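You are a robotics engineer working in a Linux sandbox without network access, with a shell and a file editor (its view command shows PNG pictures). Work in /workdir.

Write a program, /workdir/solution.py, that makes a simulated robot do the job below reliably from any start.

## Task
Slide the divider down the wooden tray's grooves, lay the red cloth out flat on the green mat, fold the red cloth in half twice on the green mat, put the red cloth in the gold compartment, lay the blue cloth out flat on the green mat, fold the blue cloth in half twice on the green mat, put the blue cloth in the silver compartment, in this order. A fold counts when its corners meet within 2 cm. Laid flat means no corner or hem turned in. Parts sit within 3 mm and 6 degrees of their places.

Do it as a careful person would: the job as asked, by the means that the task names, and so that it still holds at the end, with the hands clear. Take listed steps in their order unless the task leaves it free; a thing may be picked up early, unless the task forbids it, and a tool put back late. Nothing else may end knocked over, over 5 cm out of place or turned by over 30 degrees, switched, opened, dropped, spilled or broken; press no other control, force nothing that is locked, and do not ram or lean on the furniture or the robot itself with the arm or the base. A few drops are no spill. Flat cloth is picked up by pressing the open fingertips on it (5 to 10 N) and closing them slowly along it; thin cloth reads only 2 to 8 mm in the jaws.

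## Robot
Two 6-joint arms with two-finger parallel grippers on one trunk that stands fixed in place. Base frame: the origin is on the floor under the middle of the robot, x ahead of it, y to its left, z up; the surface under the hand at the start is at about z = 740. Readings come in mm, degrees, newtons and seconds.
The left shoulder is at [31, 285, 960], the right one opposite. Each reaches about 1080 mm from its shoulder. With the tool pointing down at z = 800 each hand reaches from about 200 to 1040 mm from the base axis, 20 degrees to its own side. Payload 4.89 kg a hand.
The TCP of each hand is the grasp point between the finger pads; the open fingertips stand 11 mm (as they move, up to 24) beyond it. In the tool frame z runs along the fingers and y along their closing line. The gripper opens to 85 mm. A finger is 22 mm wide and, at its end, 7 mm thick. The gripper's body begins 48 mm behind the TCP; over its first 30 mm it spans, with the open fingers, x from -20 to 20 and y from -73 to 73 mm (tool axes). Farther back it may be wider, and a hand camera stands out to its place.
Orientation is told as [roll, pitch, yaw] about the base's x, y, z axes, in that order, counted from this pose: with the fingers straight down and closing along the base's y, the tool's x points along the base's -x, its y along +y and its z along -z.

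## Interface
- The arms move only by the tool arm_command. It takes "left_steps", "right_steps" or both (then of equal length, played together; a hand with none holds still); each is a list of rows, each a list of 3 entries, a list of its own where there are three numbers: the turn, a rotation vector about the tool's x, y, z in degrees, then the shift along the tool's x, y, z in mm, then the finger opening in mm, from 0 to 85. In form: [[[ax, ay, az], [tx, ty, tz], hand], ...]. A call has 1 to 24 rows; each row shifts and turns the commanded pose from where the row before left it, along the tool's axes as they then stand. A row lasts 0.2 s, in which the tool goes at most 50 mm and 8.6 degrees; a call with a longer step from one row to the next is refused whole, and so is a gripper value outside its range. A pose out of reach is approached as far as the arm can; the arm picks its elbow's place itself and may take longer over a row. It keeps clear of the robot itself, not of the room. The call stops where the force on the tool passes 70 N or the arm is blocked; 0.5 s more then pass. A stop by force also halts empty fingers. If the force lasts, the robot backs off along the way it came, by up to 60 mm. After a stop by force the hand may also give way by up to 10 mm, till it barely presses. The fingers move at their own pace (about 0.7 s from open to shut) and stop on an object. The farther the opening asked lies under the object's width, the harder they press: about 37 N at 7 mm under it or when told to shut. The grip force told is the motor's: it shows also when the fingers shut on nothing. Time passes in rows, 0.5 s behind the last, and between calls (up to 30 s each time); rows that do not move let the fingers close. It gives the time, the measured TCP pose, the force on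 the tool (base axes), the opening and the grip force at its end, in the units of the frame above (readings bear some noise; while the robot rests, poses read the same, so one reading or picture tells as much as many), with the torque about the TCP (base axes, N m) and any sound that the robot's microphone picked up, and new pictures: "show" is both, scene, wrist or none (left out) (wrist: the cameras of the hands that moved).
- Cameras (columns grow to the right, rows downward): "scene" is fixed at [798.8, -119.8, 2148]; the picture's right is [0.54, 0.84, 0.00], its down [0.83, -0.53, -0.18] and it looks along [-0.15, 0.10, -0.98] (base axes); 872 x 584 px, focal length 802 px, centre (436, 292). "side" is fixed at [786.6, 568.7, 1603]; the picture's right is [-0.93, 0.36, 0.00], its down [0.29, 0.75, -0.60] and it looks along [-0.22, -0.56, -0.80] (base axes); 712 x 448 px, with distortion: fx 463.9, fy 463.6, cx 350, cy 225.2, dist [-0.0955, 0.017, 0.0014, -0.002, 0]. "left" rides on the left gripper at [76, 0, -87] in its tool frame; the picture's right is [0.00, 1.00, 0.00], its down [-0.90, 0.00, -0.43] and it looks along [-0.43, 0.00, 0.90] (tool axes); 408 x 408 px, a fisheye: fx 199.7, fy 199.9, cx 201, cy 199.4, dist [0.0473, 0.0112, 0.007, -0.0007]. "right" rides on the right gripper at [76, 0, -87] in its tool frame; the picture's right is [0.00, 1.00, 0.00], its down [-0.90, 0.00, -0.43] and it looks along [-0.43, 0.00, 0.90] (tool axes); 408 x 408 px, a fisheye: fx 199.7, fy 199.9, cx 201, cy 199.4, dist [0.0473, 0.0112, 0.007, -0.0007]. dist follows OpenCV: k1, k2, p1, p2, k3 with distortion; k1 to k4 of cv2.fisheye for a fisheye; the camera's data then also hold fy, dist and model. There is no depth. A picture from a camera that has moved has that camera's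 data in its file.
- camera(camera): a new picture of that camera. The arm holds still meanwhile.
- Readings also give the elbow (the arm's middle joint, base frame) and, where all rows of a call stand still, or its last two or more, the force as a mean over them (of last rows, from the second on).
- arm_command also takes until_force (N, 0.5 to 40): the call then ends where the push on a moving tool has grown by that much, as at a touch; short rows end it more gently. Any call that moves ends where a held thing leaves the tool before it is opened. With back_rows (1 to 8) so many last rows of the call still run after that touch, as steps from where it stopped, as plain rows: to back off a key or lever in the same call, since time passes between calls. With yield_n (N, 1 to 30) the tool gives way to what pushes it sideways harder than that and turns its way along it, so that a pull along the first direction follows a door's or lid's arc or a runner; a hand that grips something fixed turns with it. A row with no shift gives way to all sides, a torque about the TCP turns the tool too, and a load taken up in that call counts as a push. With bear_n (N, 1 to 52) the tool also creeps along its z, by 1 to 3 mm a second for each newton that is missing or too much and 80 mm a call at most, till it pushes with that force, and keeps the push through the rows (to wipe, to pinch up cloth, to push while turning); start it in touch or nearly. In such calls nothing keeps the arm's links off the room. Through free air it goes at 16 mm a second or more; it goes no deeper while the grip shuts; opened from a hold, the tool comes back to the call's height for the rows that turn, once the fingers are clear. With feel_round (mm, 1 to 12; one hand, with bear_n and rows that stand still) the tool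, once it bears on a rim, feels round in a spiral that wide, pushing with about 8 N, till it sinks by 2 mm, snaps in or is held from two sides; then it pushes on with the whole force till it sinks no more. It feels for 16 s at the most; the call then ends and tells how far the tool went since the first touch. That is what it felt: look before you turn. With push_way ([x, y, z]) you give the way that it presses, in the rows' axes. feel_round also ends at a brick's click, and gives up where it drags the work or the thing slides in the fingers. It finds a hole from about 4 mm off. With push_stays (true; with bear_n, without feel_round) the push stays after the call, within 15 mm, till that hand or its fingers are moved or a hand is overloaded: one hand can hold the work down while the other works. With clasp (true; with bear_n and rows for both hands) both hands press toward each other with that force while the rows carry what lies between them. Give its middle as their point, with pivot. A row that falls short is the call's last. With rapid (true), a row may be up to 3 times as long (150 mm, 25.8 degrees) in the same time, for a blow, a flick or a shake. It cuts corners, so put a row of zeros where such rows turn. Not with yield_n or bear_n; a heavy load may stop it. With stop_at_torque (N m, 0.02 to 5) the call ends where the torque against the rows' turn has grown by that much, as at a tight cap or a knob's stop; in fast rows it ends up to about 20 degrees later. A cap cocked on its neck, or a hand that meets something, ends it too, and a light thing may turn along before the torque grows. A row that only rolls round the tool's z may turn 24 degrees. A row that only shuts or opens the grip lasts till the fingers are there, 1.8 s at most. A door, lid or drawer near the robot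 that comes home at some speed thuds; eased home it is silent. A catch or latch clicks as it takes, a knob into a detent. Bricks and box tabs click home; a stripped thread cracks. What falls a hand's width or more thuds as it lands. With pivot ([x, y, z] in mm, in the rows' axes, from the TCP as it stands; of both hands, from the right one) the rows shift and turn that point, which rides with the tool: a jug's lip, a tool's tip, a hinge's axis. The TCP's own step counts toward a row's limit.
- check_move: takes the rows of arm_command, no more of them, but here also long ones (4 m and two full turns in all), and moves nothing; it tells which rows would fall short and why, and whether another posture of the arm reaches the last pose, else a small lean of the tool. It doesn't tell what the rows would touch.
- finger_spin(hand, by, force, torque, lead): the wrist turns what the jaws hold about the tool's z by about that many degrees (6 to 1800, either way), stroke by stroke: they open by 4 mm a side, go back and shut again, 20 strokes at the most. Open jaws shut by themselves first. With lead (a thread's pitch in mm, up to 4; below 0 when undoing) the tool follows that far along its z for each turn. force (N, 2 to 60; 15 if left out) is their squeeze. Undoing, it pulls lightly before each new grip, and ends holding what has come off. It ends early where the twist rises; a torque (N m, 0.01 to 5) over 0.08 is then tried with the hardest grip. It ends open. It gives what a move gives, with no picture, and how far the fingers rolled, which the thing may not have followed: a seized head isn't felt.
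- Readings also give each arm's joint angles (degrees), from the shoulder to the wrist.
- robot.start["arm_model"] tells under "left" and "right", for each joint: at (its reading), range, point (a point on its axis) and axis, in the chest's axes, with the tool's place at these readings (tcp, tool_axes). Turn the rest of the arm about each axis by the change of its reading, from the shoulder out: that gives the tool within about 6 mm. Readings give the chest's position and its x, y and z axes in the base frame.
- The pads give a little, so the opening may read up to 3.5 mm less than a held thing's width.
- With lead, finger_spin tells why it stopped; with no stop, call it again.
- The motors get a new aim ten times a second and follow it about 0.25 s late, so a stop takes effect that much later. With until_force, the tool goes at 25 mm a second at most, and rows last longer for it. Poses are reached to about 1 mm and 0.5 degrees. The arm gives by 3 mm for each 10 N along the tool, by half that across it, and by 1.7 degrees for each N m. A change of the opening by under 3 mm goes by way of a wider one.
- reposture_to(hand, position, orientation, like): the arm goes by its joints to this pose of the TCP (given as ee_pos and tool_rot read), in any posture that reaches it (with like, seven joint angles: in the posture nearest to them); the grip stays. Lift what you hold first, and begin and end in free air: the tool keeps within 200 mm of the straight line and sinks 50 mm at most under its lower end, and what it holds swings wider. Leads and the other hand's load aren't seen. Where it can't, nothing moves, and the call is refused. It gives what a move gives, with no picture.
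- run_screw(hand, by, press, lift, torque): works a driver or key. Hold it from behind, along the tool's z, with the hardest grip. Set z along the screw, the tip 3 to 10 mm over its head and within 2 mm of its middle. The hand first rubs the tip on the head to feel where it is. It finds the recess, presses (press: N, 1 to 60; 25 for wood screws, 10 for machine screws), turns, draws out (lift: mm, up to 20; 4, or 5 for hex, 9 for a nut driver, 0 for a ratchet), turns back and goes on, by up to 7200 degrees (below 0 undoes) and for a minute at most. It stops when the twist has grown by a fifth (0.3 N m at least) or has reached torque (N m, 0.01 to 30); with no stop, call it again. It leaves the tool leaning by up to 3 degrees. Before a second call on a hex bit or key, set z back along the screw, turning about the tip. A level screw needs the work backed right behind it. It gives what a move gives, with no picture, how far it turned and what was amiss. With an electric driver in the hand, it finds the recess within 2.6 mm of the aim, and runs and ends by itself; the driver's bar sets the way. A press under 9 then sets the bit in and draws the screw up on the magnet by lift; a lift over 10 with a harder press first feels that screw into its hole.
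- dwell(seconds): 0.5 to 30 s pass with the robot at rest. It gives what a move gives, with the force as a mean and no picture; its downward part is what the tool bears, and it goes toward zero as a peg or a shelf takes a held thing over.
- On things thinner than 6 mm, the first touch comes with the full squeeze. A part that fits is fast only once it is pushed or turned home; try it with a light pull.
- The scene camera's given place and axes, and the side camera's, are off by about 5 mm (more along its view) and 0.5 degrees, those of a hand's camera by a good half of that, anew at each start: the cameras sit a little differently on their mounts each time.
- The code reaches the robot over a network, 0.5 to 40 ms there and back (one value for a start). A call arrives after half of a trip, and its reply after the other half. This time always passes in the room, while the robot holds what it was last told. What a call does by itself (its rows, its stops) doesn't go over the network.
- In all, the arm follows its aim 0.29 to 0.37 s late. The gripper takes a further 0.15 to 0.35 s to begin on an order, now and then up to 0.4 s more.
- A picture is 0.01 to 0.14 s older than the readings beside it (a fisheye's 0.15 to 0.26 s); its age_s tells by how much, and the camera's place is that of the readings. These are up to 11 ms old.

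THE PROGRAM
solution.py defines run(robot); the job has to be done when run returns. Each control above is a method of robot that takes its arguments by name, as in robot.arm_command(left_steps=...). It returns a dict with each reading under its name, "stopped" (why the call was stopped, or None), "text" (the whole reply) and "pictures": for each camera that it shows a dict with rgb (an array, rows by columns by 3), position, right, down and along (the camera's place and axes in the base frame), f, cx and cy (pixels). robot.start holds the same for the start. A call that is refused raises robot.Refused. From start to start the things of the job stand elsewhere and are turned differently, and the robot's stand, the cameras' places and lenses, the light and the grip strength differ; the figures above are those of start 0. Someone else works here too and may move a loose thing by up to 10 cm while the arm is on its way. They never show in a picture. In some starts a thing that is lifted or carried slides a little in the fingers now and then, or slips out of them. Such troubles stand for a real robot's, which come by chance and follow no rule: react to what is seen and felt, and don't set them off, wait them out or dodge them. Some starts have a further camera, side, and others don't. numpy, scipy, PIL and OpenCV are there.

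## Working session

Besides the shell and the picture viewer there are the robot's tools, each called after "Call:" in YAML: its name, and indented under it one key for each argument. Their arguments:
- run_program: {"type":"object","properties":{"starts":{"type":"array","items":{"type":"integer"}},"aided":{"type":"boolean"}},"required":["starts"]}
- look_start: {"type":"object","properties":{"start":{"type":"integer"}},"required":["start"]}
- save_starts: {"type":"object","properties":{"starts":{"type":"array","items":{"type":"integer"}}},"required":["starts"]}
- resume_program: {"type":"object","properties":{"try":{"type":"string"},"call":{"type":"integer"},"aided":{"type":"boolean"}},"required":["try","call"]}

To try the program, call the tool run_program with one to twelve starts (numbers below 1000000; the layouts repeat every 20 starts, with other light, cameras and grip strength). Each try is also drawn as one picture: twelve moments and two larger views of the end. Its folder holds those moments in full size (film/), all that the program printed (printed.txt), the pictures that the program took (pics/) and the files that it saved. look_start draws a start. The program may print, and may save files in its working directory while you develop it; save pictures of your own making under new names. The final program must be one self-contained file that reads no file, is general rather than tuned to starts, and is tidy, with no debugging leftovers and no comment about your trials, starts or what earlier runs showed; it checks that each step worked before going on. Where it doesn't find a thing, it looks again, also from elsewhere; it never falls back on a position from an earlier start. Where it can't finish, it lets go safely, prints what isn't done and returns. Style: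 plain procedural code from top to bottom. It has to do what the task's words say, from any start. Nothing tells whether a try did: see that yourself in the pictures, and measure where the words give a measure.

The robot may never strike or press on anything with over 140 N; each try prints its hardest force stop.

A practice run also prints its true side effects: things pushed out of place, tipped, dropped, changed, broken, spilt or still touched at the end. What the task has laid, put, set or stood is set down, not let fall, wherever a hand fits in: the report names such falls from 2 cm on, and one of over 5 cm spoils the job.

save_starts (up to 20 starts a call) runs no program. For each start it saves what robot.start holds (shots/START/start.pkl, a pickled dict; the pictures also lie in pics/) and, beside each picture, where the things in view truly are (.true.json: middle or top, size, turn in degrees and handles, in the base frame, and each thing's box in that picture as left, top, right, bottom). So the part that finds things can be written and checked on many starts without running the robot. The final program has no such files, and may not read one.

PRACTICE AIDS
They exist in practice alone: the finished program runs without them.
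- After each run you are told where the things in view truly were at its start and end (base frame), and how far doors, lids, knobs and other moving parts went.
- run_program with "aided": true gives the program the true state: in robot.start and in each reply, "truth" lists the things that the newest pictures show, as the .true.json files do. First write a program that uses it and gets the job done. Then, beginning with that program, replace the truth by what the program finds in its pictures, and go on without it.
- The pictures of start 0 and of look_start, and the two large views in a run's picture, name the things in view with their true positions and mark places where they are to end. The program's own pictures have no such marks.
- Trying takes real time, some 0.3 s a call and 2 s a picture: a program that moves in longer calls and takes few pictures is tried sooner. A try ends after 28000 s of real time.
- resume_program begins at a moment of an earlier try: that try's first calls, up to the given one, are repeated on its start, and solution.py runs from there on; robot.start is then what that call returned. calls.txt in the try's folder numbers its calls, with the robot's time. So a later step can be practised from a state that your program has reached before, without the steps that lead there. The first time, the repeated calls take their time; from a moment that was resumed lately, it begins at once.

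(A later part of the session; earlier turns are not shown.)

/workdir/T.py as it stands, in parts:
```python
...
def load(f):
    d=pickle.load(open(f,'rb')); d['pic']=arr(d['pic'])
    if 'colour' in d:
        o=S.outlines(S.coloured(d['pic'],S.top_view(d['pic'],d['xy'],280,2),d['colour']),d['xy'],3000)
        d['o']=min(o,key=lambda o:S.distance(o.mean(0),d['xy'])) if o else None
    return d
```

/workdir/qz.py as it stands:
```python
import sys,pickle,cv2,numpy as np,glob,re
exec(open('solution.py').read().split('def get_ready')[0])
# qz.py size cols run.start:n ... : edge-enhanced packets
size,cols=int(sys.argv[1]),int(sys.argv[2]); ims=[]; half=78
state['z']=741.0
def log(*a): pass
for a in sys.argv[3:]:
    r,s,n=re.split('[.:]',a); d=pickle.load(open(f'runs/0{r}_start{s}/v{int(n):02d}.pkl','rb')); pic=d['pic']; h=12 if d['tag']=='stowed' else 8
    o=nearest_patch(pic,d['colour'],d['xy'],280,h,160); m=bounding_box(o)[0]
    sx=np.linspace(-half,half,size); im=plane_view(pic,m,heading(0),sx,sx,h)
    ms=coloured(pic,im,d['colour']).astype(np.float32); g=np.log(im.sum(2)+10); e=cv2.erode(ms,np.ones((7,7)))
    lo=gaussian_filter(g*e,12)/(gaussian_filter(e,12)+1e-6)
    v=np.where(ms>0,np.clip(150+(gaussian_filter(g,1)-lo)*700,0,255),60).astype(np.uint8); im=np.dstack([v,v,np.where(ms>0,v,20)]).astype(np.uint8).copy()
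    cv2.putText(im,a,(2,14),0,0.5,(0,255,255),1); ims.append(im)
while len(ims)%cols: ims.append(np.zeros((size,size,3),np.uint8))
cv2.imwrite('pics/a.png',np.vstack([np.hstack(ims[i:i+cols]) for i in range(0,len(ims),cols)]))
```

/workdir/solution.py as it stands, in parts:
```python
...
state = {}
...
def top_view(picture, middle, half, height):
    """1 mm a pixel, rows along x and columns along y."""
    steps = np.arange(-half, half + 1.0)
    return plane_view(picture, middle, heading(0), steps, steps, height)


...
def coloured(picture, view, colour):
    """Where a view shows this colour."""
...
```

```bash
cd /workdir; for s in 25 31 35; do echo == $s; sed -n '/LABELS/,/DIVIDER DONE/p' runs/030_start$s/log.txt | sed -E 's/ \| r e\[[^|]*p\[52[0-9].[0-9], -42[^|]*//; s/real [0-9]+ //' | grep -v -E 'BAR|o8[45]\.' | cut -c1-190 | head -64; done; ls dev | tail -20
```

```text
== 25
  19.5 LABELS [5.0, 4.0]
  22.8 SEARCH divider_in left 0 [[836.9, 129.5], [-0.513, -0.858]]
  26.9 DIVIDER None None [[850.0, 134.0, 767.0], -117.0]
  28.2 DIVIDER [850.6, 134.6] -116.7 [[850.0, 134.0, 767.0], -117.0]
  29.7 move 1 | l e[0, 2, 0] p[850.8, 136.7, 824.2] r[0, 0, -117] f[0, 0, 0] o30.3 g0
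  32.1 move 9 | l e[-1, 1, 1] p[849.9, 135.8, 790.0] r[0, 0, -117] f[0, -1, 0] o30.3 g0
  34.1 move 4 | l e[-1, 1, 1] p[849.9, 135.7, 790.0] r[0, 0, -117] f[0, 0, 0] o4.8 g34
  35.3 move 3 | l e[-1, 1, 1] p[849.2, 136.0, 810.6] r[0, 0, -117] f[0, -1, 0] o4.8 g21
  36.3 move 2 | l e[-1, 1, 0] p[850.0, 135.7, 868.9] r[0, 0, -117] f[0, 0, 0] o4.8 g34
  39.5 move 13 | l e[-1, 0, 0] p[586.9, 332.5, 870.3] r[0, 0, -90] f[0, 0, 0] o4.8 g34
  39.5 TRAY [613.6, 332.1] -0.023 [346.6, 174.6]
  39.5 HELD 4.8 [[587.0, 331.0, 833.0], -90.0, 1] [[614.0, 330.0, 760.0], -90.0, 0]
  40.6 move 2 | l e[-2, 0, 0] p[611.2, 332.2, 870.5] r[0, 0, -90] f[0, -1, 0] o4.8 g34
  42.6 move 7 | l e[-2, 0, 1] p[611.7, 332.3, 840.0] r[0, 0, -90] f[1, 0, 0] o4.8 g34
  43.6 move 2 | l e[-2, 0, 0] p[611.9, 332.2, 837.5] r[0, -5, -90] f[0, 0, 0] o4.8 g34
  44.6 move 2 | l e[0, 0, -1] p[613.5, 332.3, 836.7] r[0, -5, -90] f[0, -1, 0] o4.8 g34
  45.8 move 6 | l e[0, 0, 8] p[613.7, 332.1, 833.4] r[0, -5, -90] f[0, 0, 1] o4.8 g35 EXTRA stopped in row 4 (left hand): the force on the tool changed by as much as was asked; the commanded
  45.8 ENTER 0 True 0.8
  46.8 move 2 | l e[0, 1, 0] p[615.8, 332.9, 837.1] r[0, -5, -90] f[-2, 0, -1] o4.8 g34
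  47.8 move 2 | l e[0, 1, 0] p[616.4, 332.8, 837.3] r[0, -5, -90] f[-1, 1, 0] o4.8 g35
  49.1 move 7 | l e[0, -1, 8] p[616.3, 331.3, 833.7] r[0, -5, -90] f[0, 0, 0] o4.8 g34 EXTRA stopped in row 4 (left hand): the force on the tool changed by as much as was asked; the commande
  49.1 ENTER 2.5 True 0.4
  50.1 move 2 | l e[0, 0, 0] p[611.0, 332.5, 837.5] r[0, -5, -90] f[1, -1, 0] o4.8 g34
  51.1 move 2 | l e[0, 0, -1] p[611.4, 332.5, 836.4] r[0, -5, -90] f[0, 0, 0] o4.8 g34
  52.3 move 6 | l e[0, 1, 8] p[611.4, 332.8, 833.5] r[0, -5, -90] f[0, 0, 0] o4.8 g34 EXTRA stopped in row 3 (left hand): the force on the tool changed by as much as was asked; the commanded
  52.3 ENTER -2.5 True 0.6
  53.3 move 2 | l e[0, 1, 0] p[618.2, 333.2, 837.8] r[0, -5, -90] f[-1, 0, -1] o4.8 g34
  54.3 move 2 | l e[0, 0, 0] p[618.5, 332.0, 837.8] r[0, -5, -90] f[0, 0, -1] o4.8 g34
  55.5 move 7 | l e[0, 0, 8] p[619.0, 332.1, 833.1] r[0, -5, -90] f[0, -1, 0] o4.8 g35 EXTRA stopped in row 4 (left hand): the force on the tool changed by as much as was asked; the commande
  55.5 ENTER 5 True 0.7
  56.5 move 2 | l e[0, -1, 1] p[608.8, 331.7, 838.6] r[0, -5, -90] f[0, -1, 0] o4.8 g35
  57.5 move 2 | l e[0, 1, -1] p[608.2, 333.2, 836.3] r[0, -5, -90] f[0, 0, 0] o4.8 g34
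  58.7 move 6 | l e[0, 0, 8] p[608.1, 331.8, 833.4] r[0, -5, -90] f[0, 0, 0] o4.8 g34 EXTRA stopped in row 3 (left hand): the force on the tool changed by as much as was asked; the commanded
  58.7 ENTER -5 True -0.7
  58.7 DEPTH 43.0
  59.9 move 3 | l e[0, 0, 0] p[607.8, 331.8, 870.2] r[0, -5, -90] f[0, 0, 0] o4.8 g34
  62.9 move 12 | l e[0, 1, 1] p[612.5, 14.9, 812.5] r[0, 0, -90] f[-1, 0, 0] o4.8 g34
  64.5 move 9 | l e[0, 1, 24] p[612.4, 14.0, 802.1] r[0, 0, -90] f[-1, -1, 0] o4.8 g34 EXTRA stopped in row 5 (left hand): the force on the tool changed by as much as was asked; the commande
  65.7 move 3 | l e[0, 0, 0] p[612.4, 14.0, 802.1] r[0, 0, -90] f[-1, -2, 0] o10.0 g0
  68.1 move 5 | l e[0, 0, -2] p[612.8, 14.1, 869.9] r[0, 0, -90] f[0, 0, 0] o30.2 g0
  71.3 SEARCH plate_in left 0 None
  74.4 SEARCH plate_in right -200 None
  76.9 SEARCH plate_in left 250 None
  78.9 SEARCH plate_in scene 0 None
  82.1 SEARCH divider_in left 0 None
  85.2 SEARCH divider_in right -200 None
  87.9 SEARCH divider_in left 250 [[610.1, 20.0], [0.009, -1.0]]
  91.3 DIVIDER [612.1, 13.9] -89.9 [[612.0, 12.0, 764.0], -90.0]
  92.5 DIVIDER [612.0, 13.4] -90.0 [[612.0, 12.0, 764.0], -90.0]
  93.9 move 1 | l e[1, 0, -1] p[612.8, 13.2, 820.1] r[0, 0, -90] f[0, 0, 0] o30.0 g0
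  96.3 move 9 | l e[0, -1, -1] p[612.3, 12.4, 785.1] r[0, 0, -90] f[0, 0, 1] o30.0 g0
  98.3 move 4 | l e[0, -1, -2] p[612.2, 12.6, 784.2] r[0, 0, -90] f[0, 0, -1] o5.1 g34
  99.5 move 3 | l e[0, -1, -1] p[612.0, 12.2, 805.5] r[0, 0, -90] f[0, 0, 0] o5.1 g34
 100.5 move 2 | l e[1, 0, -2] p[613.3, 13.2, 864.7] r[0, 0, -90] f[0, 0, 0] o5.1 g34
 103.7 move 13 | l e[2, -1, -3] p[590.2, 330.9, 867.6] r[0, 0, -90] f[0, 0, 0] o5.1 g34
 103.7 TRAY [608.7, 332.5] 0.725 [347.2, 174.6]
 103.7 HELD 5.1 [[590.0, 331.0, 844.0], -90.0, 0] [[609.0, 330.0, 760.0], -89.0, 0]
 104.7 move 2 | l e[2, -1, -2] p[610.4, 331.7, 868.4] r[0, 0, -90] f[1, -1, 0] o5.1 g34
 106.7 move 7 | l e[2, -1, -2] p[610.6, 331.9, 837.3] r[0, 0, -90] f[-1, 0, 0] o5.1 g34
 107.7 move 2 | l e[1, 0, -1] p[610.1, 332.3, 835.9] r[0, -5, -90] f[0, 0, 0] o5.1 g34
 108.7 move 2 | l e[1, 0, -1] p[609.3, 332.7, 836.7] r[0, -5, -90] f[0, 0, -1] o5.1 g34
 110.5 move 6 | l e[0, 0, 0] p[609.1, 333.0, 825.0] r[0, -5, -89] f[1, 0, 0] o5.1 g34
 110.5 ENTER 0 False 0.7
 111.9 move 4 | l e[0, 1, 0] p[608.9, 338.5, 825.0] r[0, -5, -89] f[0, -1, -1] o5.1 g33
== 31
  21.4 LABELS [5.3, 4.2]
  24.8 SEARCH divider_in left 0 [[823.7, 27.5], [0.075, -0.997]]
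  28.2 DIVIDER [827.1, 27.2] -85.2 [[827.0, 27.0, 767.0], -85.0]
  29.9 move 1 | l e[-1, 0, 1] p[826.3, 26.9, 826.2] r[0, 0, -86] f[0, 0, -1] o30.0 g0
  32.4 move 9 | l e[-1, -1, 2] p[826.3, 26.6, 791.4] r[0, 0, -86] f[0, 0, 0] o30.0 g0
  34.5 move 4 | l e[0, -1, 2] p[827.1, 25.8, 791.7] r[0, 0, -86] f[-1, 1, 0] o5.1 g36
  35.8 move 3 | l e[0, -1, 1] p[827.0, 26.7, 810.3] r[0, 0, -86] f[1, 0, 0] o5.1 g36
  36.9 move 2 | l e[2, 0, 2] p[829.3, 27.6, 872.1] r[0, 0, -86] f[-1, 0, -1] o5.1 g36
  40.5 move 15 | l e[-1, 0, 0] p[588.6, 331.3, 870.9] r[0, 0, -90] f[0, 0, 0] o0.1 g31 EXTRA stopped in row 15 (left hand): the held thing left the tool; the commanded pose is now the measur
  41.4 move 1 | l e[0, 0, 0] p[590.0, 330.7, 871.1] r[0, 0, -90] f[0, -1, -1] o0.1 g32
  41.4 TRAY [614.7, 331.4] 0.001 [345.3, 174.8]
  41.4 HELD 0.1 [[630.0, 288.0, 772.0], -86.0, 86] [[614.0, 330.0, 760.0], -90.0, 0]
  44.8 SEARCH plate_in left 0 [[636.4, 212.1, 785.5], [624.5, 369.9, 751.0]]
  48.3 PLATE [[635.1, 208.0, 787.1], [624.4, 366.9, 750.4]] [[630.0, 288.0, 772.0], -86.0, 86]
  49.8 PLATE [[635.4, 209.0, 789.0], [624.4, 367.5, 749.9]] [[630.0, 288.0, 772.0], -86.0, 86]
  54.8 move 10 | l e[0, 0, 1] p[630.1, 289.7, 775.0] r[0, -14, -86] f[0, 0, 0] o64.2 g0
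  57.3 move 6 | l e[0, -1, 1] p[630.2, 289.6, 778.3] r[0, -14, -86] f[0, 0, 2] o46.0 g33
  57.3 WIDTH 46.0
  59.2 move 6 | l e[0, -1, 1] p[629.8, 289.5, 888.9] r[0, -14, -86] f[0, 0, -1] o46.0 g34
  62.9 move 15 | l e[1, 0, -1] p[615.8, 14.3, 799.5] r[0, 0, 20] f[0, 1, 0] o46.0 g33
  65.4 move 9 | l e[0, -1, 1] p[615.5, 13.2, 765.8] r[0, 0, 20] f[0, 1, 0] o46.0 g33
  67.5 move 5 | l e[0, 0, 0] p[614.8, 14.4, 864.9] r[0, 0, 20] f[0, -1, 1] o64.3 g0
  69.9 SEARCH plate_in left 0 [[542.5, -10.8, 745.8], [690.3, 40.6, 745.8]]
  75.2 PLATE [[541.1, -11.4, 745.8], [690.0, 40.5, 745.8]] [[615.0, 14.0, 744.0], 19.0, 90]
  76.6 PLATE [[540.7, -11.7, 745.8], [690.1, 40.3, 745.8]] [[615.0, 14.0, 744.0], 19.0, 90]
  83.2 move 9 | r e[-3, 1, 9] p[557.3, -3.7, 759.5] r[0, 0, 20] f[-1, 0, 1] o64.6 g1 EXTRA stopped in row 8 (right hand): the force on the tool changed by as much as was asked; the commanded
  85.8 move 6 | r e[0, 0, 0] p[557.4, -3.9, 763.5] r[0, 0, 19] f[-1, 0, 0] o46.1 g33
  85.8 WIDTH 46.1
  87.7 move 6 | r e[-1, -1, -1] p[556.5, -4.7, 872.0] r[0, 0, 19] f[0, 0, -1] o46.1 g34
  91.4 move 15 | r e[0, -1, -1] p[565.6, -20.5, 904.4] r[45, 0, 20] f[-1, 0, 1] o46.1 g33 | l e[-1, 1, 1] p[572.0, 129.6, 1013.9] r[45, 0, -160] f[0, 0, 0] o29.7 g0
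  92.9 move 4 | l e[-2, -2, 0] p[597.4, 54.3, 935.2] r[45, 0, -160] f[0, 1, 0] o29.7 g0
  95.4 move 9 | l e[-1, 0, 1] p[608.8, 29.4, 908.0] r[45, 0, -160] f[0, 1, 0] o29.7 g0
  97.5 move 4 | l e[0, 0, 1] p[609.8, 29.4, 907.9] r[45, 0, -160] f[0, -1, 1] o4.7 g36
  97.5 HANDOVER 4.7 46.1
  99.5 move 3 | r e[0, -1, 0] p[565.3, -20.0, 905.3] r[45, 0, 20] f[0, 1, 0] o66.2 g0
 102.2 move 10 | r e[-2, 0, -1] p[518.1, -419.7, 999.4] r[0, 0, 44] f[0, 0, 0] o66.2 g0
 105.3 move 12 | l e[-1, -2, 1] p[614.1, 11.7, 813.1] r[0, 0, -90] f[0, 0, 0] o4.7 g36
 107.7 move 9 | l e[1, -1, 11] p[616.1, 13.4, 789.6] r[0, 0, -90] f[0, 0, 1] o4.7 g36 EXTRA stopped in row 9 (left hand): the force on the tool changed by as much as was asked; the commanded
 109.7 move 3 | l e[0, 1, 0] p[615.8, 14.7, 789.8] r[0, 0, -90] f[0, 0, 0] o10.0 g0
 112.0 move 5 | l e[-1, 1, 1] p[614.7, 14.5, 860.6] r[0, 0, -90] f[0, 0, 1] o29.9 g0
 115.3 SEARCH plate_in left 0 None
 118.6 SEARCH plate_in right -200 None
 121.3 SEARCH plate_in left 250 None
 123.4 SEARCH plate_in scene 0 None
 126.7 SEARCH divider_in left 0 None
 129.9 SEARCH divider_in right -200 None
 132.6 SEARCH divider_in left 250 None
 134.7 SEARCH divider_in scene 0 [[602.7, 18.0], [-0.004, -1.0]]
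 138.0 DIVIDER None None [[616.0, 17.0, 764.0], 90.0]
 139.5 DIVIDER [616.5, 16.6] -90.2 [[616.0, 17.0, 764.0], 90.0]
 141.1 move 1 | l e[-1, 2, 0] p[615.1, 18.7, 822.0] r[0, 0, -90] f[0, -1, 0] o29.7 g0
 143.6 move 9 | l e[-1, 1, 1] p[615.7, 18.0, 787.4] r[0, 0, -90] f[0, 0, 0] o29.7 g0
 145.9 move 4 | l e[-1, 1, 1] p[615.7, 18.0, 787.4] r[0, 0, -90] f[0, 0, 0] o4.9 g36
 147.2 move 3 | l e[-1, 1, 1] p[615.3, 17.8, 807.5] r[0, 0, -90] f[0, 1, 0] o4.9 g36
 148.4 move 2 | l e[-1, 1, 1] p[615.4, 17.9, 867.4] r[0, 0, -90] f[-1, 0, -1] o4.9 g36
 151.7 move 13 | l e[0, 0, -2] p[589.1, 331.1, 868.5] r[0, 0, -90] f[0, 0, 0] o4.9 g36
 151.7 TRAY [614.0, 331.3] -0.063 [345.0, 174.5]
 151.7 HELD 4.9 [[589.0, 330.0, 846.0], 90.0, 180] [[614.0, 330.0, 760.0], -90.0, 0]
 152.9 move 2 | l e[-1, 1, -3] p[612.6, 332.6, 868.1] r[0, 0, -90] f[0, -1, 0] o4.9 g36
 155.0 move 7 | l e[-1, 0, -2] p[613.4, 331.7, 837.7] r[0, 0, -90] f[0, 1, -1] o4.9 g36
 156.1 move 2 | l e[-1, 1, -2] p[612.6, 332.3, 835.6] r[0, -6, -90] f[0, 0, 0] o4.9 g36
 157.2 move 2 | l e[0, 0, 0] p[613.8, 331.5, 837.7] r[0, -5, -90] f[1, 0, 0] o4.9 g36
 159.1 move 6 | l e[0, 0, 0] p[614.5, 331.7, 826.2] r[0, -5, -90] f[-1, 1, 0] o4.9 g36
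 159.1 ENTER 0 False 0.4
== 35
  20.5 LABELS [5.3, 4.2]
  23.8 SEARCH divider_in left 0 [[860.5, 149.3], [0.496, -0.869]]
  26.6 DIVIDER [864.2, 153.0] -61.1 [[865.0, 153.0, 767.0], -61.0]
  27.8 DIVIDER [863.9, 153.1] -61.2 [[865.0, 153.0, 767.0], -61.0]
  29.4 move 1 | l e[0, -1, 0] p[863.8, 152.1, 824.4] r[0, 0, -61] f[0, 1, 0] o30.3 g0
  31.8 move 9 | l e[-1, 0, -1] p[863.2, 153.3, 788.5] r[0, 0, -61] f[0, 1, 0] o30.3 g0
  33.9 move 4 | l e[-1, 0, -1] p[863.3, 153.3, 788.5] r[0, 0, -61] f[0, -1, 0] o4.7 g42
  35.1 move 3 | l e[-1, 0, 0] p[863.0, 153.1, 809.5] r[0, 0, -61] f[-1, 0, 0] o4.7 g42
  36.2 move 2 | l e[-2, 1, -1] p[862.0, 154.5, 869.1] r[0, 0, -61] f[0, 0, 0] o4.7 g42
  38.8 move 13 | l e[36, -21, 0] p[624.4, 309.0, 870.4] r[0, 0, -86] f[0, 1, 0] o0.0 g32 EXTRA stopped in row 11 (left hand): the held thing left the tool; the commanded pose is now the meas
  40.2 move 4 | l e[1, -3, 0] p[589.2, 327.0, 870.6] r[0, 0, -90] f[0, 0, 0] o0.0 g32
  40.2 TRAY [613.3, 331.1] 0.041 [345.9, 175.0]
  40.2 HELD 0.0 [[712.0, 218.0, 773.0], -83.0, 92] [[614.0, 330.0, 760.0], -90.0, 0]
  43.5 SEARCH plate_in left 0 [[720.4, 142.2, 745.6], [697.7, 278.1, 820.6]]
  46.7 PLATE [[720.1, 142.6, 745.6], [701.6, 291.6, 805.2]] [[712.0, 218.0, 773.0], -83.0, 92]
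  48.1 PLATE [[720.2, 142.4, 745.6], [701.8, 291.4, 805.6]] [[712.0, 218.0, 773.0], -83.0, 92]
  52.8 move 9 | l e[2, -3, 0] p[712.8, 212.1, 780.6] r[0, 22, -83] f[-1, 0, -1] o64.2 g0
  55.2 move 6 | l e[1, -3, 1] p[712.5, 211.2, 784.1] r[0, 22, -83] f[-1, -1, 0] o46.0 g37
  55.2 WIDTH 46.0
  57.1 move 6 | l e[0, -2, -1] p[711.6, 211.6, 892.0] r[0, 22, -83] f[0, 0, 0] o46.0 g37
  60.7 move 15 | l e[1, -3, 2] p[613.9, 10.4, 802.2] r[0, 0, 20] f[0, 0, -1] o46.0 g37
  63.2 move 9 | l e[1, -3, 0] p[614.3, 10.1, 765.1] r[0, 0, 20] f[2, 0, -1] o46.0 g37
  65.2 move 5 | l e[-1, 0, 2] p[612.1, 13.4, 866.9] r[0, 0, 20] f[-1, 0, 0] o64.4 g0
  67.5 SEARCH plate_in left 0 [[537.8, -17.7, 745.6], [686.3, 34.7, 745.6]]
  72.7 PLATE [[536.6, -16.4, 745.6], [686.5, 36.5, 745.6]] [[612.0, 10.0, 744.0], 20.0, 90]
  74.1 PLATE [[536.8, -16.2, 745.6], [686.2, 36.3, 745.6]] [[612.0, 10.0, 744.0], 20.0, 90]
  80.7 move 9 | r e[1, 1, 9] p[557.8, -8.3, 759.3] r[0, 0, 19] f[0, 0, 2] o64.3 g0 EXTRA stopped in row 9 (right hand): the force on the tool changed by as much as was asked; the commanded p
  83.2 move 6 | r e[-1, 0, 0] p[556.5, -8.3, 763.3] r[0, 0, 19] f[0, 0, 1] o45.9 g40
  83.2 WIDTH 45.9
  85.1 move 6 | r e[0, 0, -1] p[557.8, -8.2, 872.3] r[0, 0, 19] f[0, 0, 0] o45.9 g40
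  88.7 move 15 | r e[0, -1, -1] p[563.9, -21.2, 904.4] r[45, 0, 20] f[0, 0, 1] o45.9 g40 | l e[2, -2, 5] p[573.4, 125.6, 1017.5] r[45, 0, -160] f[0, 0, 0] o30.2 g0
  90.2 move 4 | l e[2, -2, 8] p[599.9, 53.0, 942.9] r[45, 0, -160] f[1, 0, 1] o30.2 g0
  92.6 move 9 | l e[4, -1, 4] p[611.4, 27.4, 910.4] r[45, 0, -160] f[0, 0, 0] o30.2 g0
  94.9 move 4 | l e[4, -1, 3] p[611.4, 27.7, 909.9] r[45, 0, -160] f[1, 2, 0] o4.5 g42
  94.9 HANDOVER 4.5 45.9
  96.5 move 3 | r e[0, 0, 0] p[563.7, -20.7, 905.0] r[45, 0, 20] f[0, 0, -1] o66.0 g0
  99.2 move 10 | r e[-3, -3, -1] p[517.2, -423.0, 998.7] r[0, 0, 45] f[0, 0, 0] o66.0 g0
 102.3 move 12 | l e[5, 0, 3] p[618.0, 13.2, 814.8] r[0, 0, -90] f[0, -1, 0] o4.5 g42
 104.6 move 9 | l e[5, -1, 11] p[617.6, 12.4, 789.9] r[0, 0, -90] f[0, 0, 1] o4.5 g42 EXTRA stopped in row 9 (left hand): the force on the tool changed by as much as was asked; the commanded
 105.9 move 3 | l e[0, 0, 0] p[617.6, 12.4, 790.0] r[0, 0, -90] f[0, -1, 0] o10.0 g0
 107.9 move 5 | l e[2, -2, 1] p[619.3, 10.9, 860.9] r[0, 0, -90] f[0, 0, 0] o30.0 g0
 111.2 SEARCH plate_in left 0 None
 114.4 SEARCH plate_in right -200 None
 117.0 SEARCH plate_in left 250 None
 119.2 SEARCH plate_in scene 0 None
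 122.5 SEARCH divider_in left 0 None
 125.7 SEARCH divider_in right -200 None
 128.3 SEARCH divider_in left 250 None
 130.6 SEARCH divider_in scene 0 [[606.9, 15.6], [-0.007, -1.0]]
 133.8 DIVIDER None None [[618.0, 10.0, 764.0], 90.0]
 135.2 DIVIDER [617.3, 10.1] -90.2 [[618.0, 10.0, 764.0], 90.0]
 136.8 move 1 | l e[1, 0, -1] p[618.0, 9.8, 820.2] r[0, 0, -90] f[0, 0, 0] o29.5 g0
 139.2 move 9 | l e[0, -1, 0] p[617.1, 8.7, 786.4] r[0, 0, -90] f[1, 0, 0] o29.5 g0
 141.7 move 4 | l e[0, -1, 0] p[617.1, 8.7, 786.4] r[0, 0, -90] f[0, 1, 0] o4.9 g42
 142.9 move 3 | l e[2, -3, -1] p[618.9, 7.5, 806.1] r[0, 0, -90] f[0, 0, -1] o4.9 g42
 144.0 move 2 | l e[0, 0, -2] p[617.0, 9.7, 864.7] r[0, 0, -90] f[-1, 0, -1] o4.9 g42
 147.2 move 13 | l e[0, -1, 3] p[588.2, 329.8, 873.8] r[0, 0, -90] f[0, 0, -1] o4.9 g42
 147.2 TRAY [613.1, 331.1] -0.042 [345.7, 174.8]
 147.2 HELD 4.9 [[588.0, 331.0, 852.0], 90.0, 180] [[614.0, 330.0, 760.0], -90.0, 0]
 148.4 move 2 | l e[1, 1, 0] p[614.3, 331.8, 870.5] r[0, 0, -90] f[1, 0, 0] o4.9 g42
 150.4 move 7 | l e[0, -1, -2] p[612.6, 330.2, 837.9] r[0, 0, -90] f[0, 1, 0] o4.9 g42
 151.5 move 2 | l e[0, -2, -2] p[613.2, 329.8, 835.6] r[0, -5, -90] f[0, 0, 0] o4.9 g42
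 152.5 move 2 | l e[0, 1, 0] p[612.7, 332.2, 837.6] r[0, -5, -90] f[0, 0, 0] o4.9 g42
 154.8 move 7 | l e[1, 0, 2] p[613.7, 331.1, 827.5] r[0, -5, -90] f[1, 0, 0] o4.9 g41
cloth1.py
e027.py
e028.py
e029.py
e030.py
e1.py
e2.py
e3.py
e4.py
e5.py
e6.py
e7.py
flaw.py
ik.py
lib0.py
lib1.py
t1.py
t2.py
```

```bash
cd /workdir; diff <(sed -n '/mat, tray and divider/,/seeing cloth/p' runs/027_start28/solution.py) <(sed -n '/mat, tray and divider/,/seeing cloth/p' runs/030_start28/solution.py) | head -60; grep -c 'left the tool' runs/0*_start*/log.txt | grep -v ':0' | head -40
```

```text
runs/005_start0/log.txt:1
runs/005_start1/log.txt:1
runs/005_start4/log.txt:1
runs/005_start5/log.txt:1
runs/005_start7/log.txt:3
runs/008_start1/log.txt:2
runs/008_start4/log.txt:1
runs/008_start7/log.txt:3
runs/010_start1/log.txt:3
runs/010_start10/log.txt:1
runs/010_start11/log.txt:1
runs/010_start7/log.txt:1
runs/012_start10/log.txt:1
runs/012_start12/log.txt:2
runs/012_start13/log.txt:1
runs/012_start14/log.txt:2
runs/012_start17/log.txt:1
runs/012_start18/log.txt:1
runs/013_start10/log.txt:1
runs/013_start11/log.txt:3
runs/013_start4/log.txt:8
runs/013_start5/log.txt:1
runs/014_start11/log.txt:2
runs/014_start5/log.txt:10
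runs/014_start7/log.txt:1
runs/014_start8/log.txt:3
runs/015_start0/log.txt:1
runs/015_start1/log.txt:1
runs/015_start2/log.txt:2
runs/015_start3/log.txt:1
runs/015_start6/log.txt:1
runs/015_start9/log.txt:1
runs/016_start1/log.txt:1
runs/019_start1/log.txt:1
runs/019_start10/log.txt:2
runs/019_start11/log.txt:2
runs/019_start2/log.txt:1
runs/019_start3/log.txt:1
runs/019_start4/log.txt:3
runs/019_start5/log.txt:11
```

```bash
cd /workdir; cat > dv.py <<'E'
import sys, pickle, glob, cv2, numpy as np
import solution as m
ims=[]
for f in sys.argv[1:]:
    d=pickle.load(open(f,'rb')); p=d['pic']; m.state.update(z=d['z'], mat=np.array([614.,15.]), reply={'clock':0}, top=49.0); m.log=lambda *a:None
    t=next((t for t in d['truth'] if t['name']=='dark divider'),None)
    c=np.array(t['centre'][:2]) if t else np.array([800.,150])
    v=m.top_view(p,c,130,5); dark=m.coloured(p,v,'dark wood'); wood=m.coloured(p,v,'wood')
    im=cv2.resize(v[:,:,::-1].clip(0,255).astype(np.uint8),None,fx=1.5,fy=1.5)
    for mask,col in ((wood,(255,255,0)),(dark,(0,255,255))):
        cs=cv2.findContours(cv2.resize(mask.astype(np.uint8),None,fx=1.5,fy=1.5,interpolation=0),cv2.RETR_LIST,cv2.CHAIN_APPROX_NONE)[0]
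        cv2.drawContours(im,cs,-1,col,1)
    cv2.putText(im,f.split('start')[1][:14],(2,14),0,0.5,(0,0,255),1)
    ims.append(im)
while len(ims)%4: ims.append(ims[0]*0)
cv2.imwrite('pics/a.png',np.vstack([np.hstack(ims[i:i+4]) for i in range(0,len(ims),4)]))
E
python3 dv.py runs/030_start28/s{04,05,13,15,21,27,30,39}_*.pkl; python3 - <<'E'
import json,glob
t=json.load(open(glob.glob('/workdir/shots/0/*scene*.true.json')[0] if glob.glob('/workdir/shots/0/*scene*.true.json') else glob.glob('/workdir/shots/0/pics/*scene*.true.json')[0]))
t=t if isinstance(t,list) else t.get('things',t)
for x in t:
    if 'mailer' not in x['name']: print({k:v for k,v in x.items() if k in('name','centre','size','yaw','middle','top')})
E
```

```text
{'name': 'dark divider', 'centre': [853.0, 51.0, 767.0], 'size': [163.0, 5.0, 46.0], 'yaw': -119.0}
{'name': 'red cloth', 'centre': [553.0, -291.0, 758.0]}
{'name': 'green mat', 'top': [614.0, 15.0, 741.0], 'size': [390.0, 350.0], 'yaw': -90.0}
{'name': 'gold compartment', 'top': [527.0, 330.0, 745.0], 'size': [162.0, 160.0], 'yaw': -90.0}
{'name': 'blue cloth', 'centre': [728.0, -291.0, 757.0]}
{'name': 'silver compartment', 'top': [701.0, 330.0, 745.0], 'size': [162.0, 160.0], 'yaw': -90.0}
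{'name': 'wooden cloth tray', 'centre': [614.0, 330.0, 760.0], 'size': [176.0, 348.0, 40.0], 'yaw': -90.0}
{'name': 'scrap tray', 'centre': [649.0, -510.0, 751.0], 'size': [110.0, 90.0, 22.0], 'yaw': -90.0}
{'name': 'knurled filter nut', 'centre': [639.0, -660.0, 847.0], 'size': [30.0, 30.0, 16.0], 'yaw': -90.0}
{'name': 'filter cover', 'centre': [639.0, -660.0, 802.0], 'size': [50.0, 50.0, 74.0], 'yaw': -90.0}
{'name': 'clogged cartridge', 'centre': [534.0, -560.0, 763.0], 'size': [32.0, 32.0, 46.0], 'yaw': -90.0}
{'name': 'purple case', 'centre': [589.0, 495.0, 753.0], 'size': [37.0, 37.0, 26.0], 'yaw': -97.0}
{'name': 'white case', 'centre': [679.0, 490.0, 753.0], 'size': [37.0, 37.0, 26.0], 'yaw': -85.0}
{'name': 'filter leaflet', 'centre': [948.0, -660.0, 873.0], 'size': [420.0, 193.0, 265.0], 'yaw': -90.0}
{'name': 'slotted block', 'centre': [853.0, 51.0, 747.0], 'size': [90.0, 50.0, 14.0], 'yaw': -119.0}
```

View /workdir/pics/a.png

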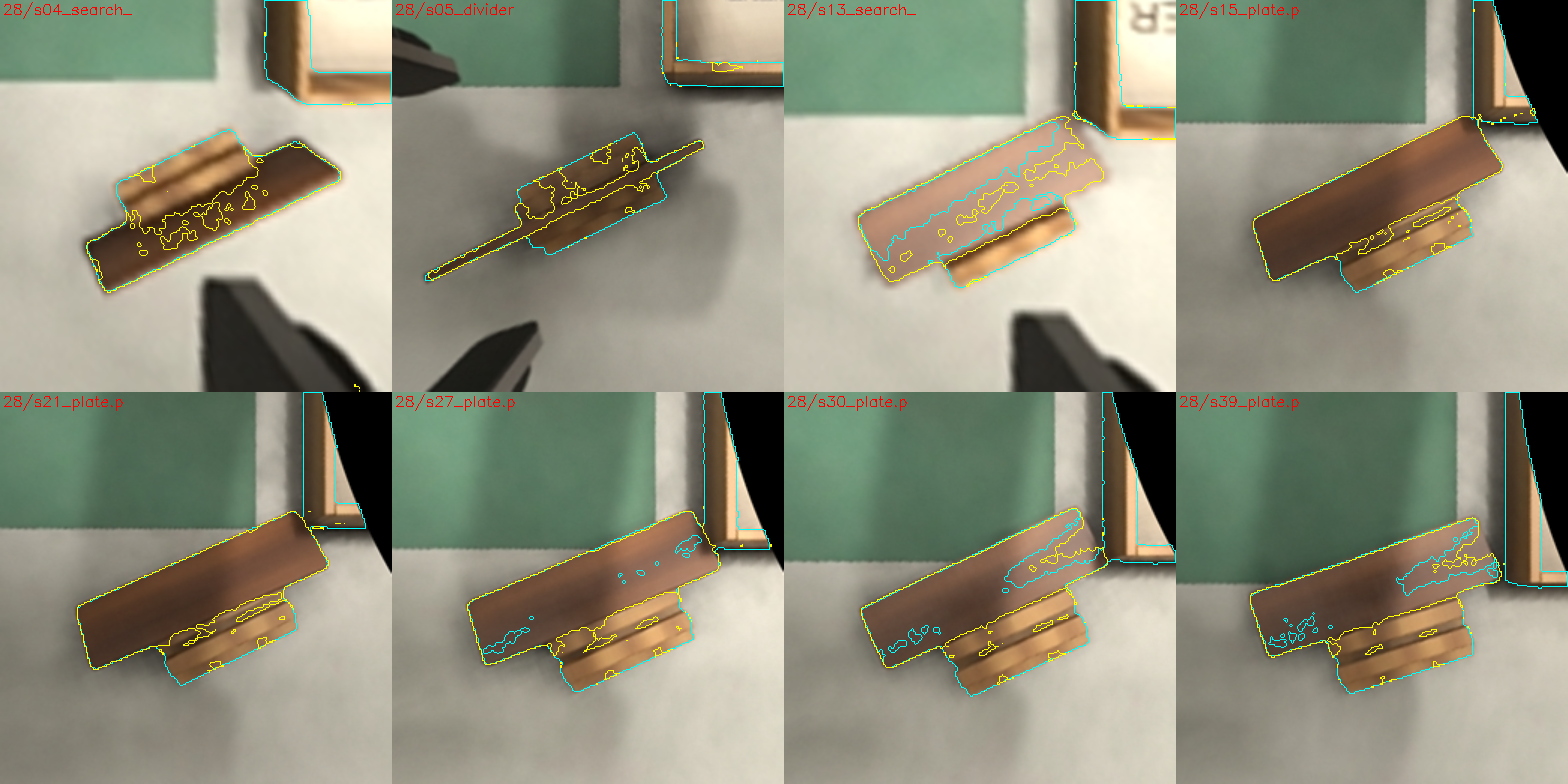

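View /workdir/runs/030_start28/film.png

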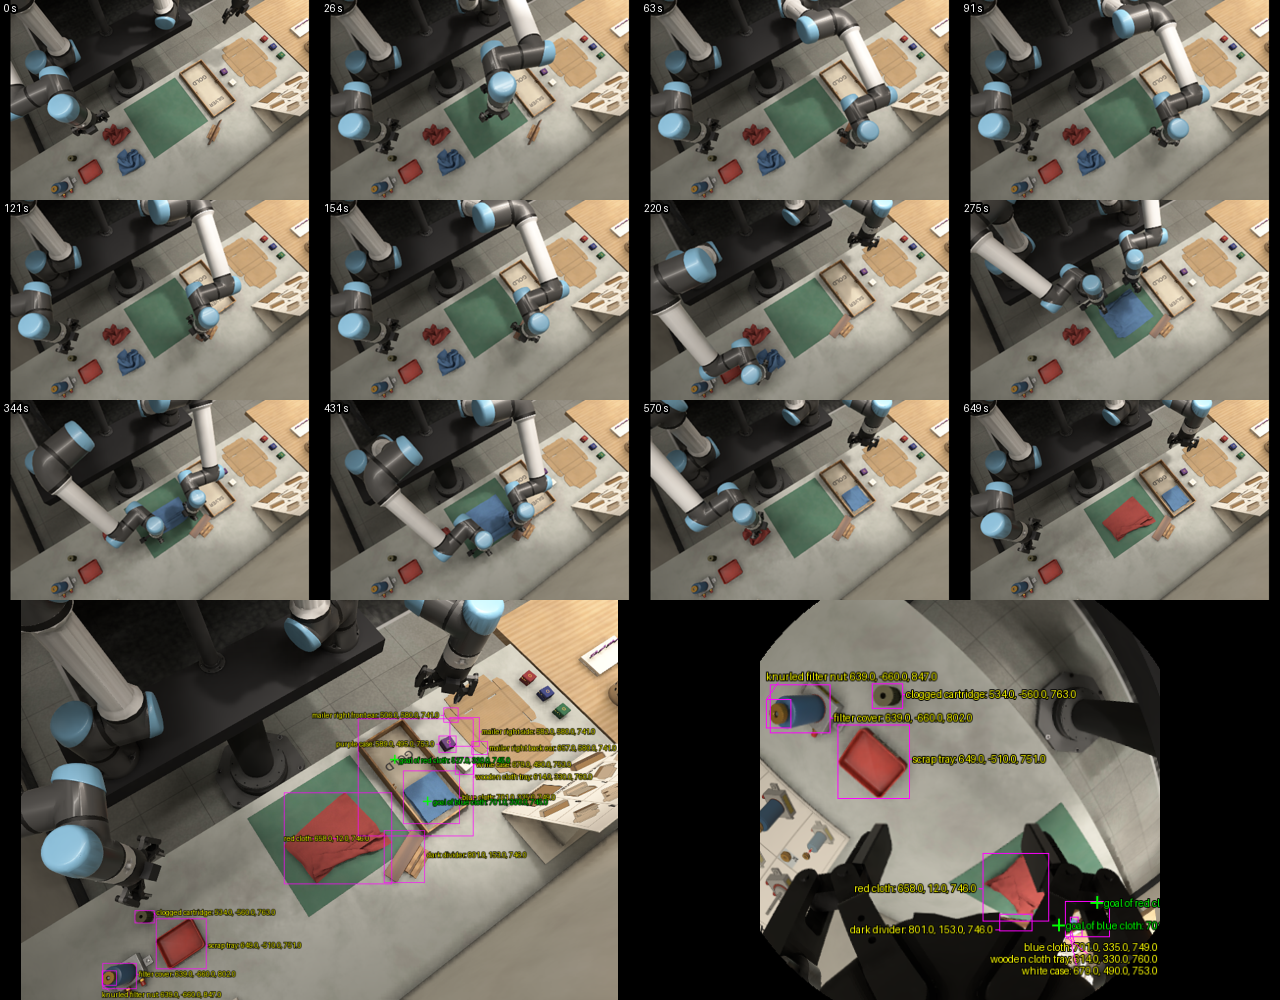

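```bash
cd /workdir; python3 qz.py 310 5 30.24:13 30.25:12 30.27:11 30.28:15 30.30:23 30.31:13 30.32:22 30.26:12 30.26:24 30.29:12 30.33:14 30.30:13 30.34:11 30.24:23 30.25:22; grep -E 'LOOK.*stowed|QUARTER' runs/030_start32/log.txt
```

```text
 660.6 LOOK 22 stowed area 15476.5 box [129.1, 126.2] mid [700.1, 335.8] top 759.0
 660.6 QUARTER -0.218 0.8510000109672546
```

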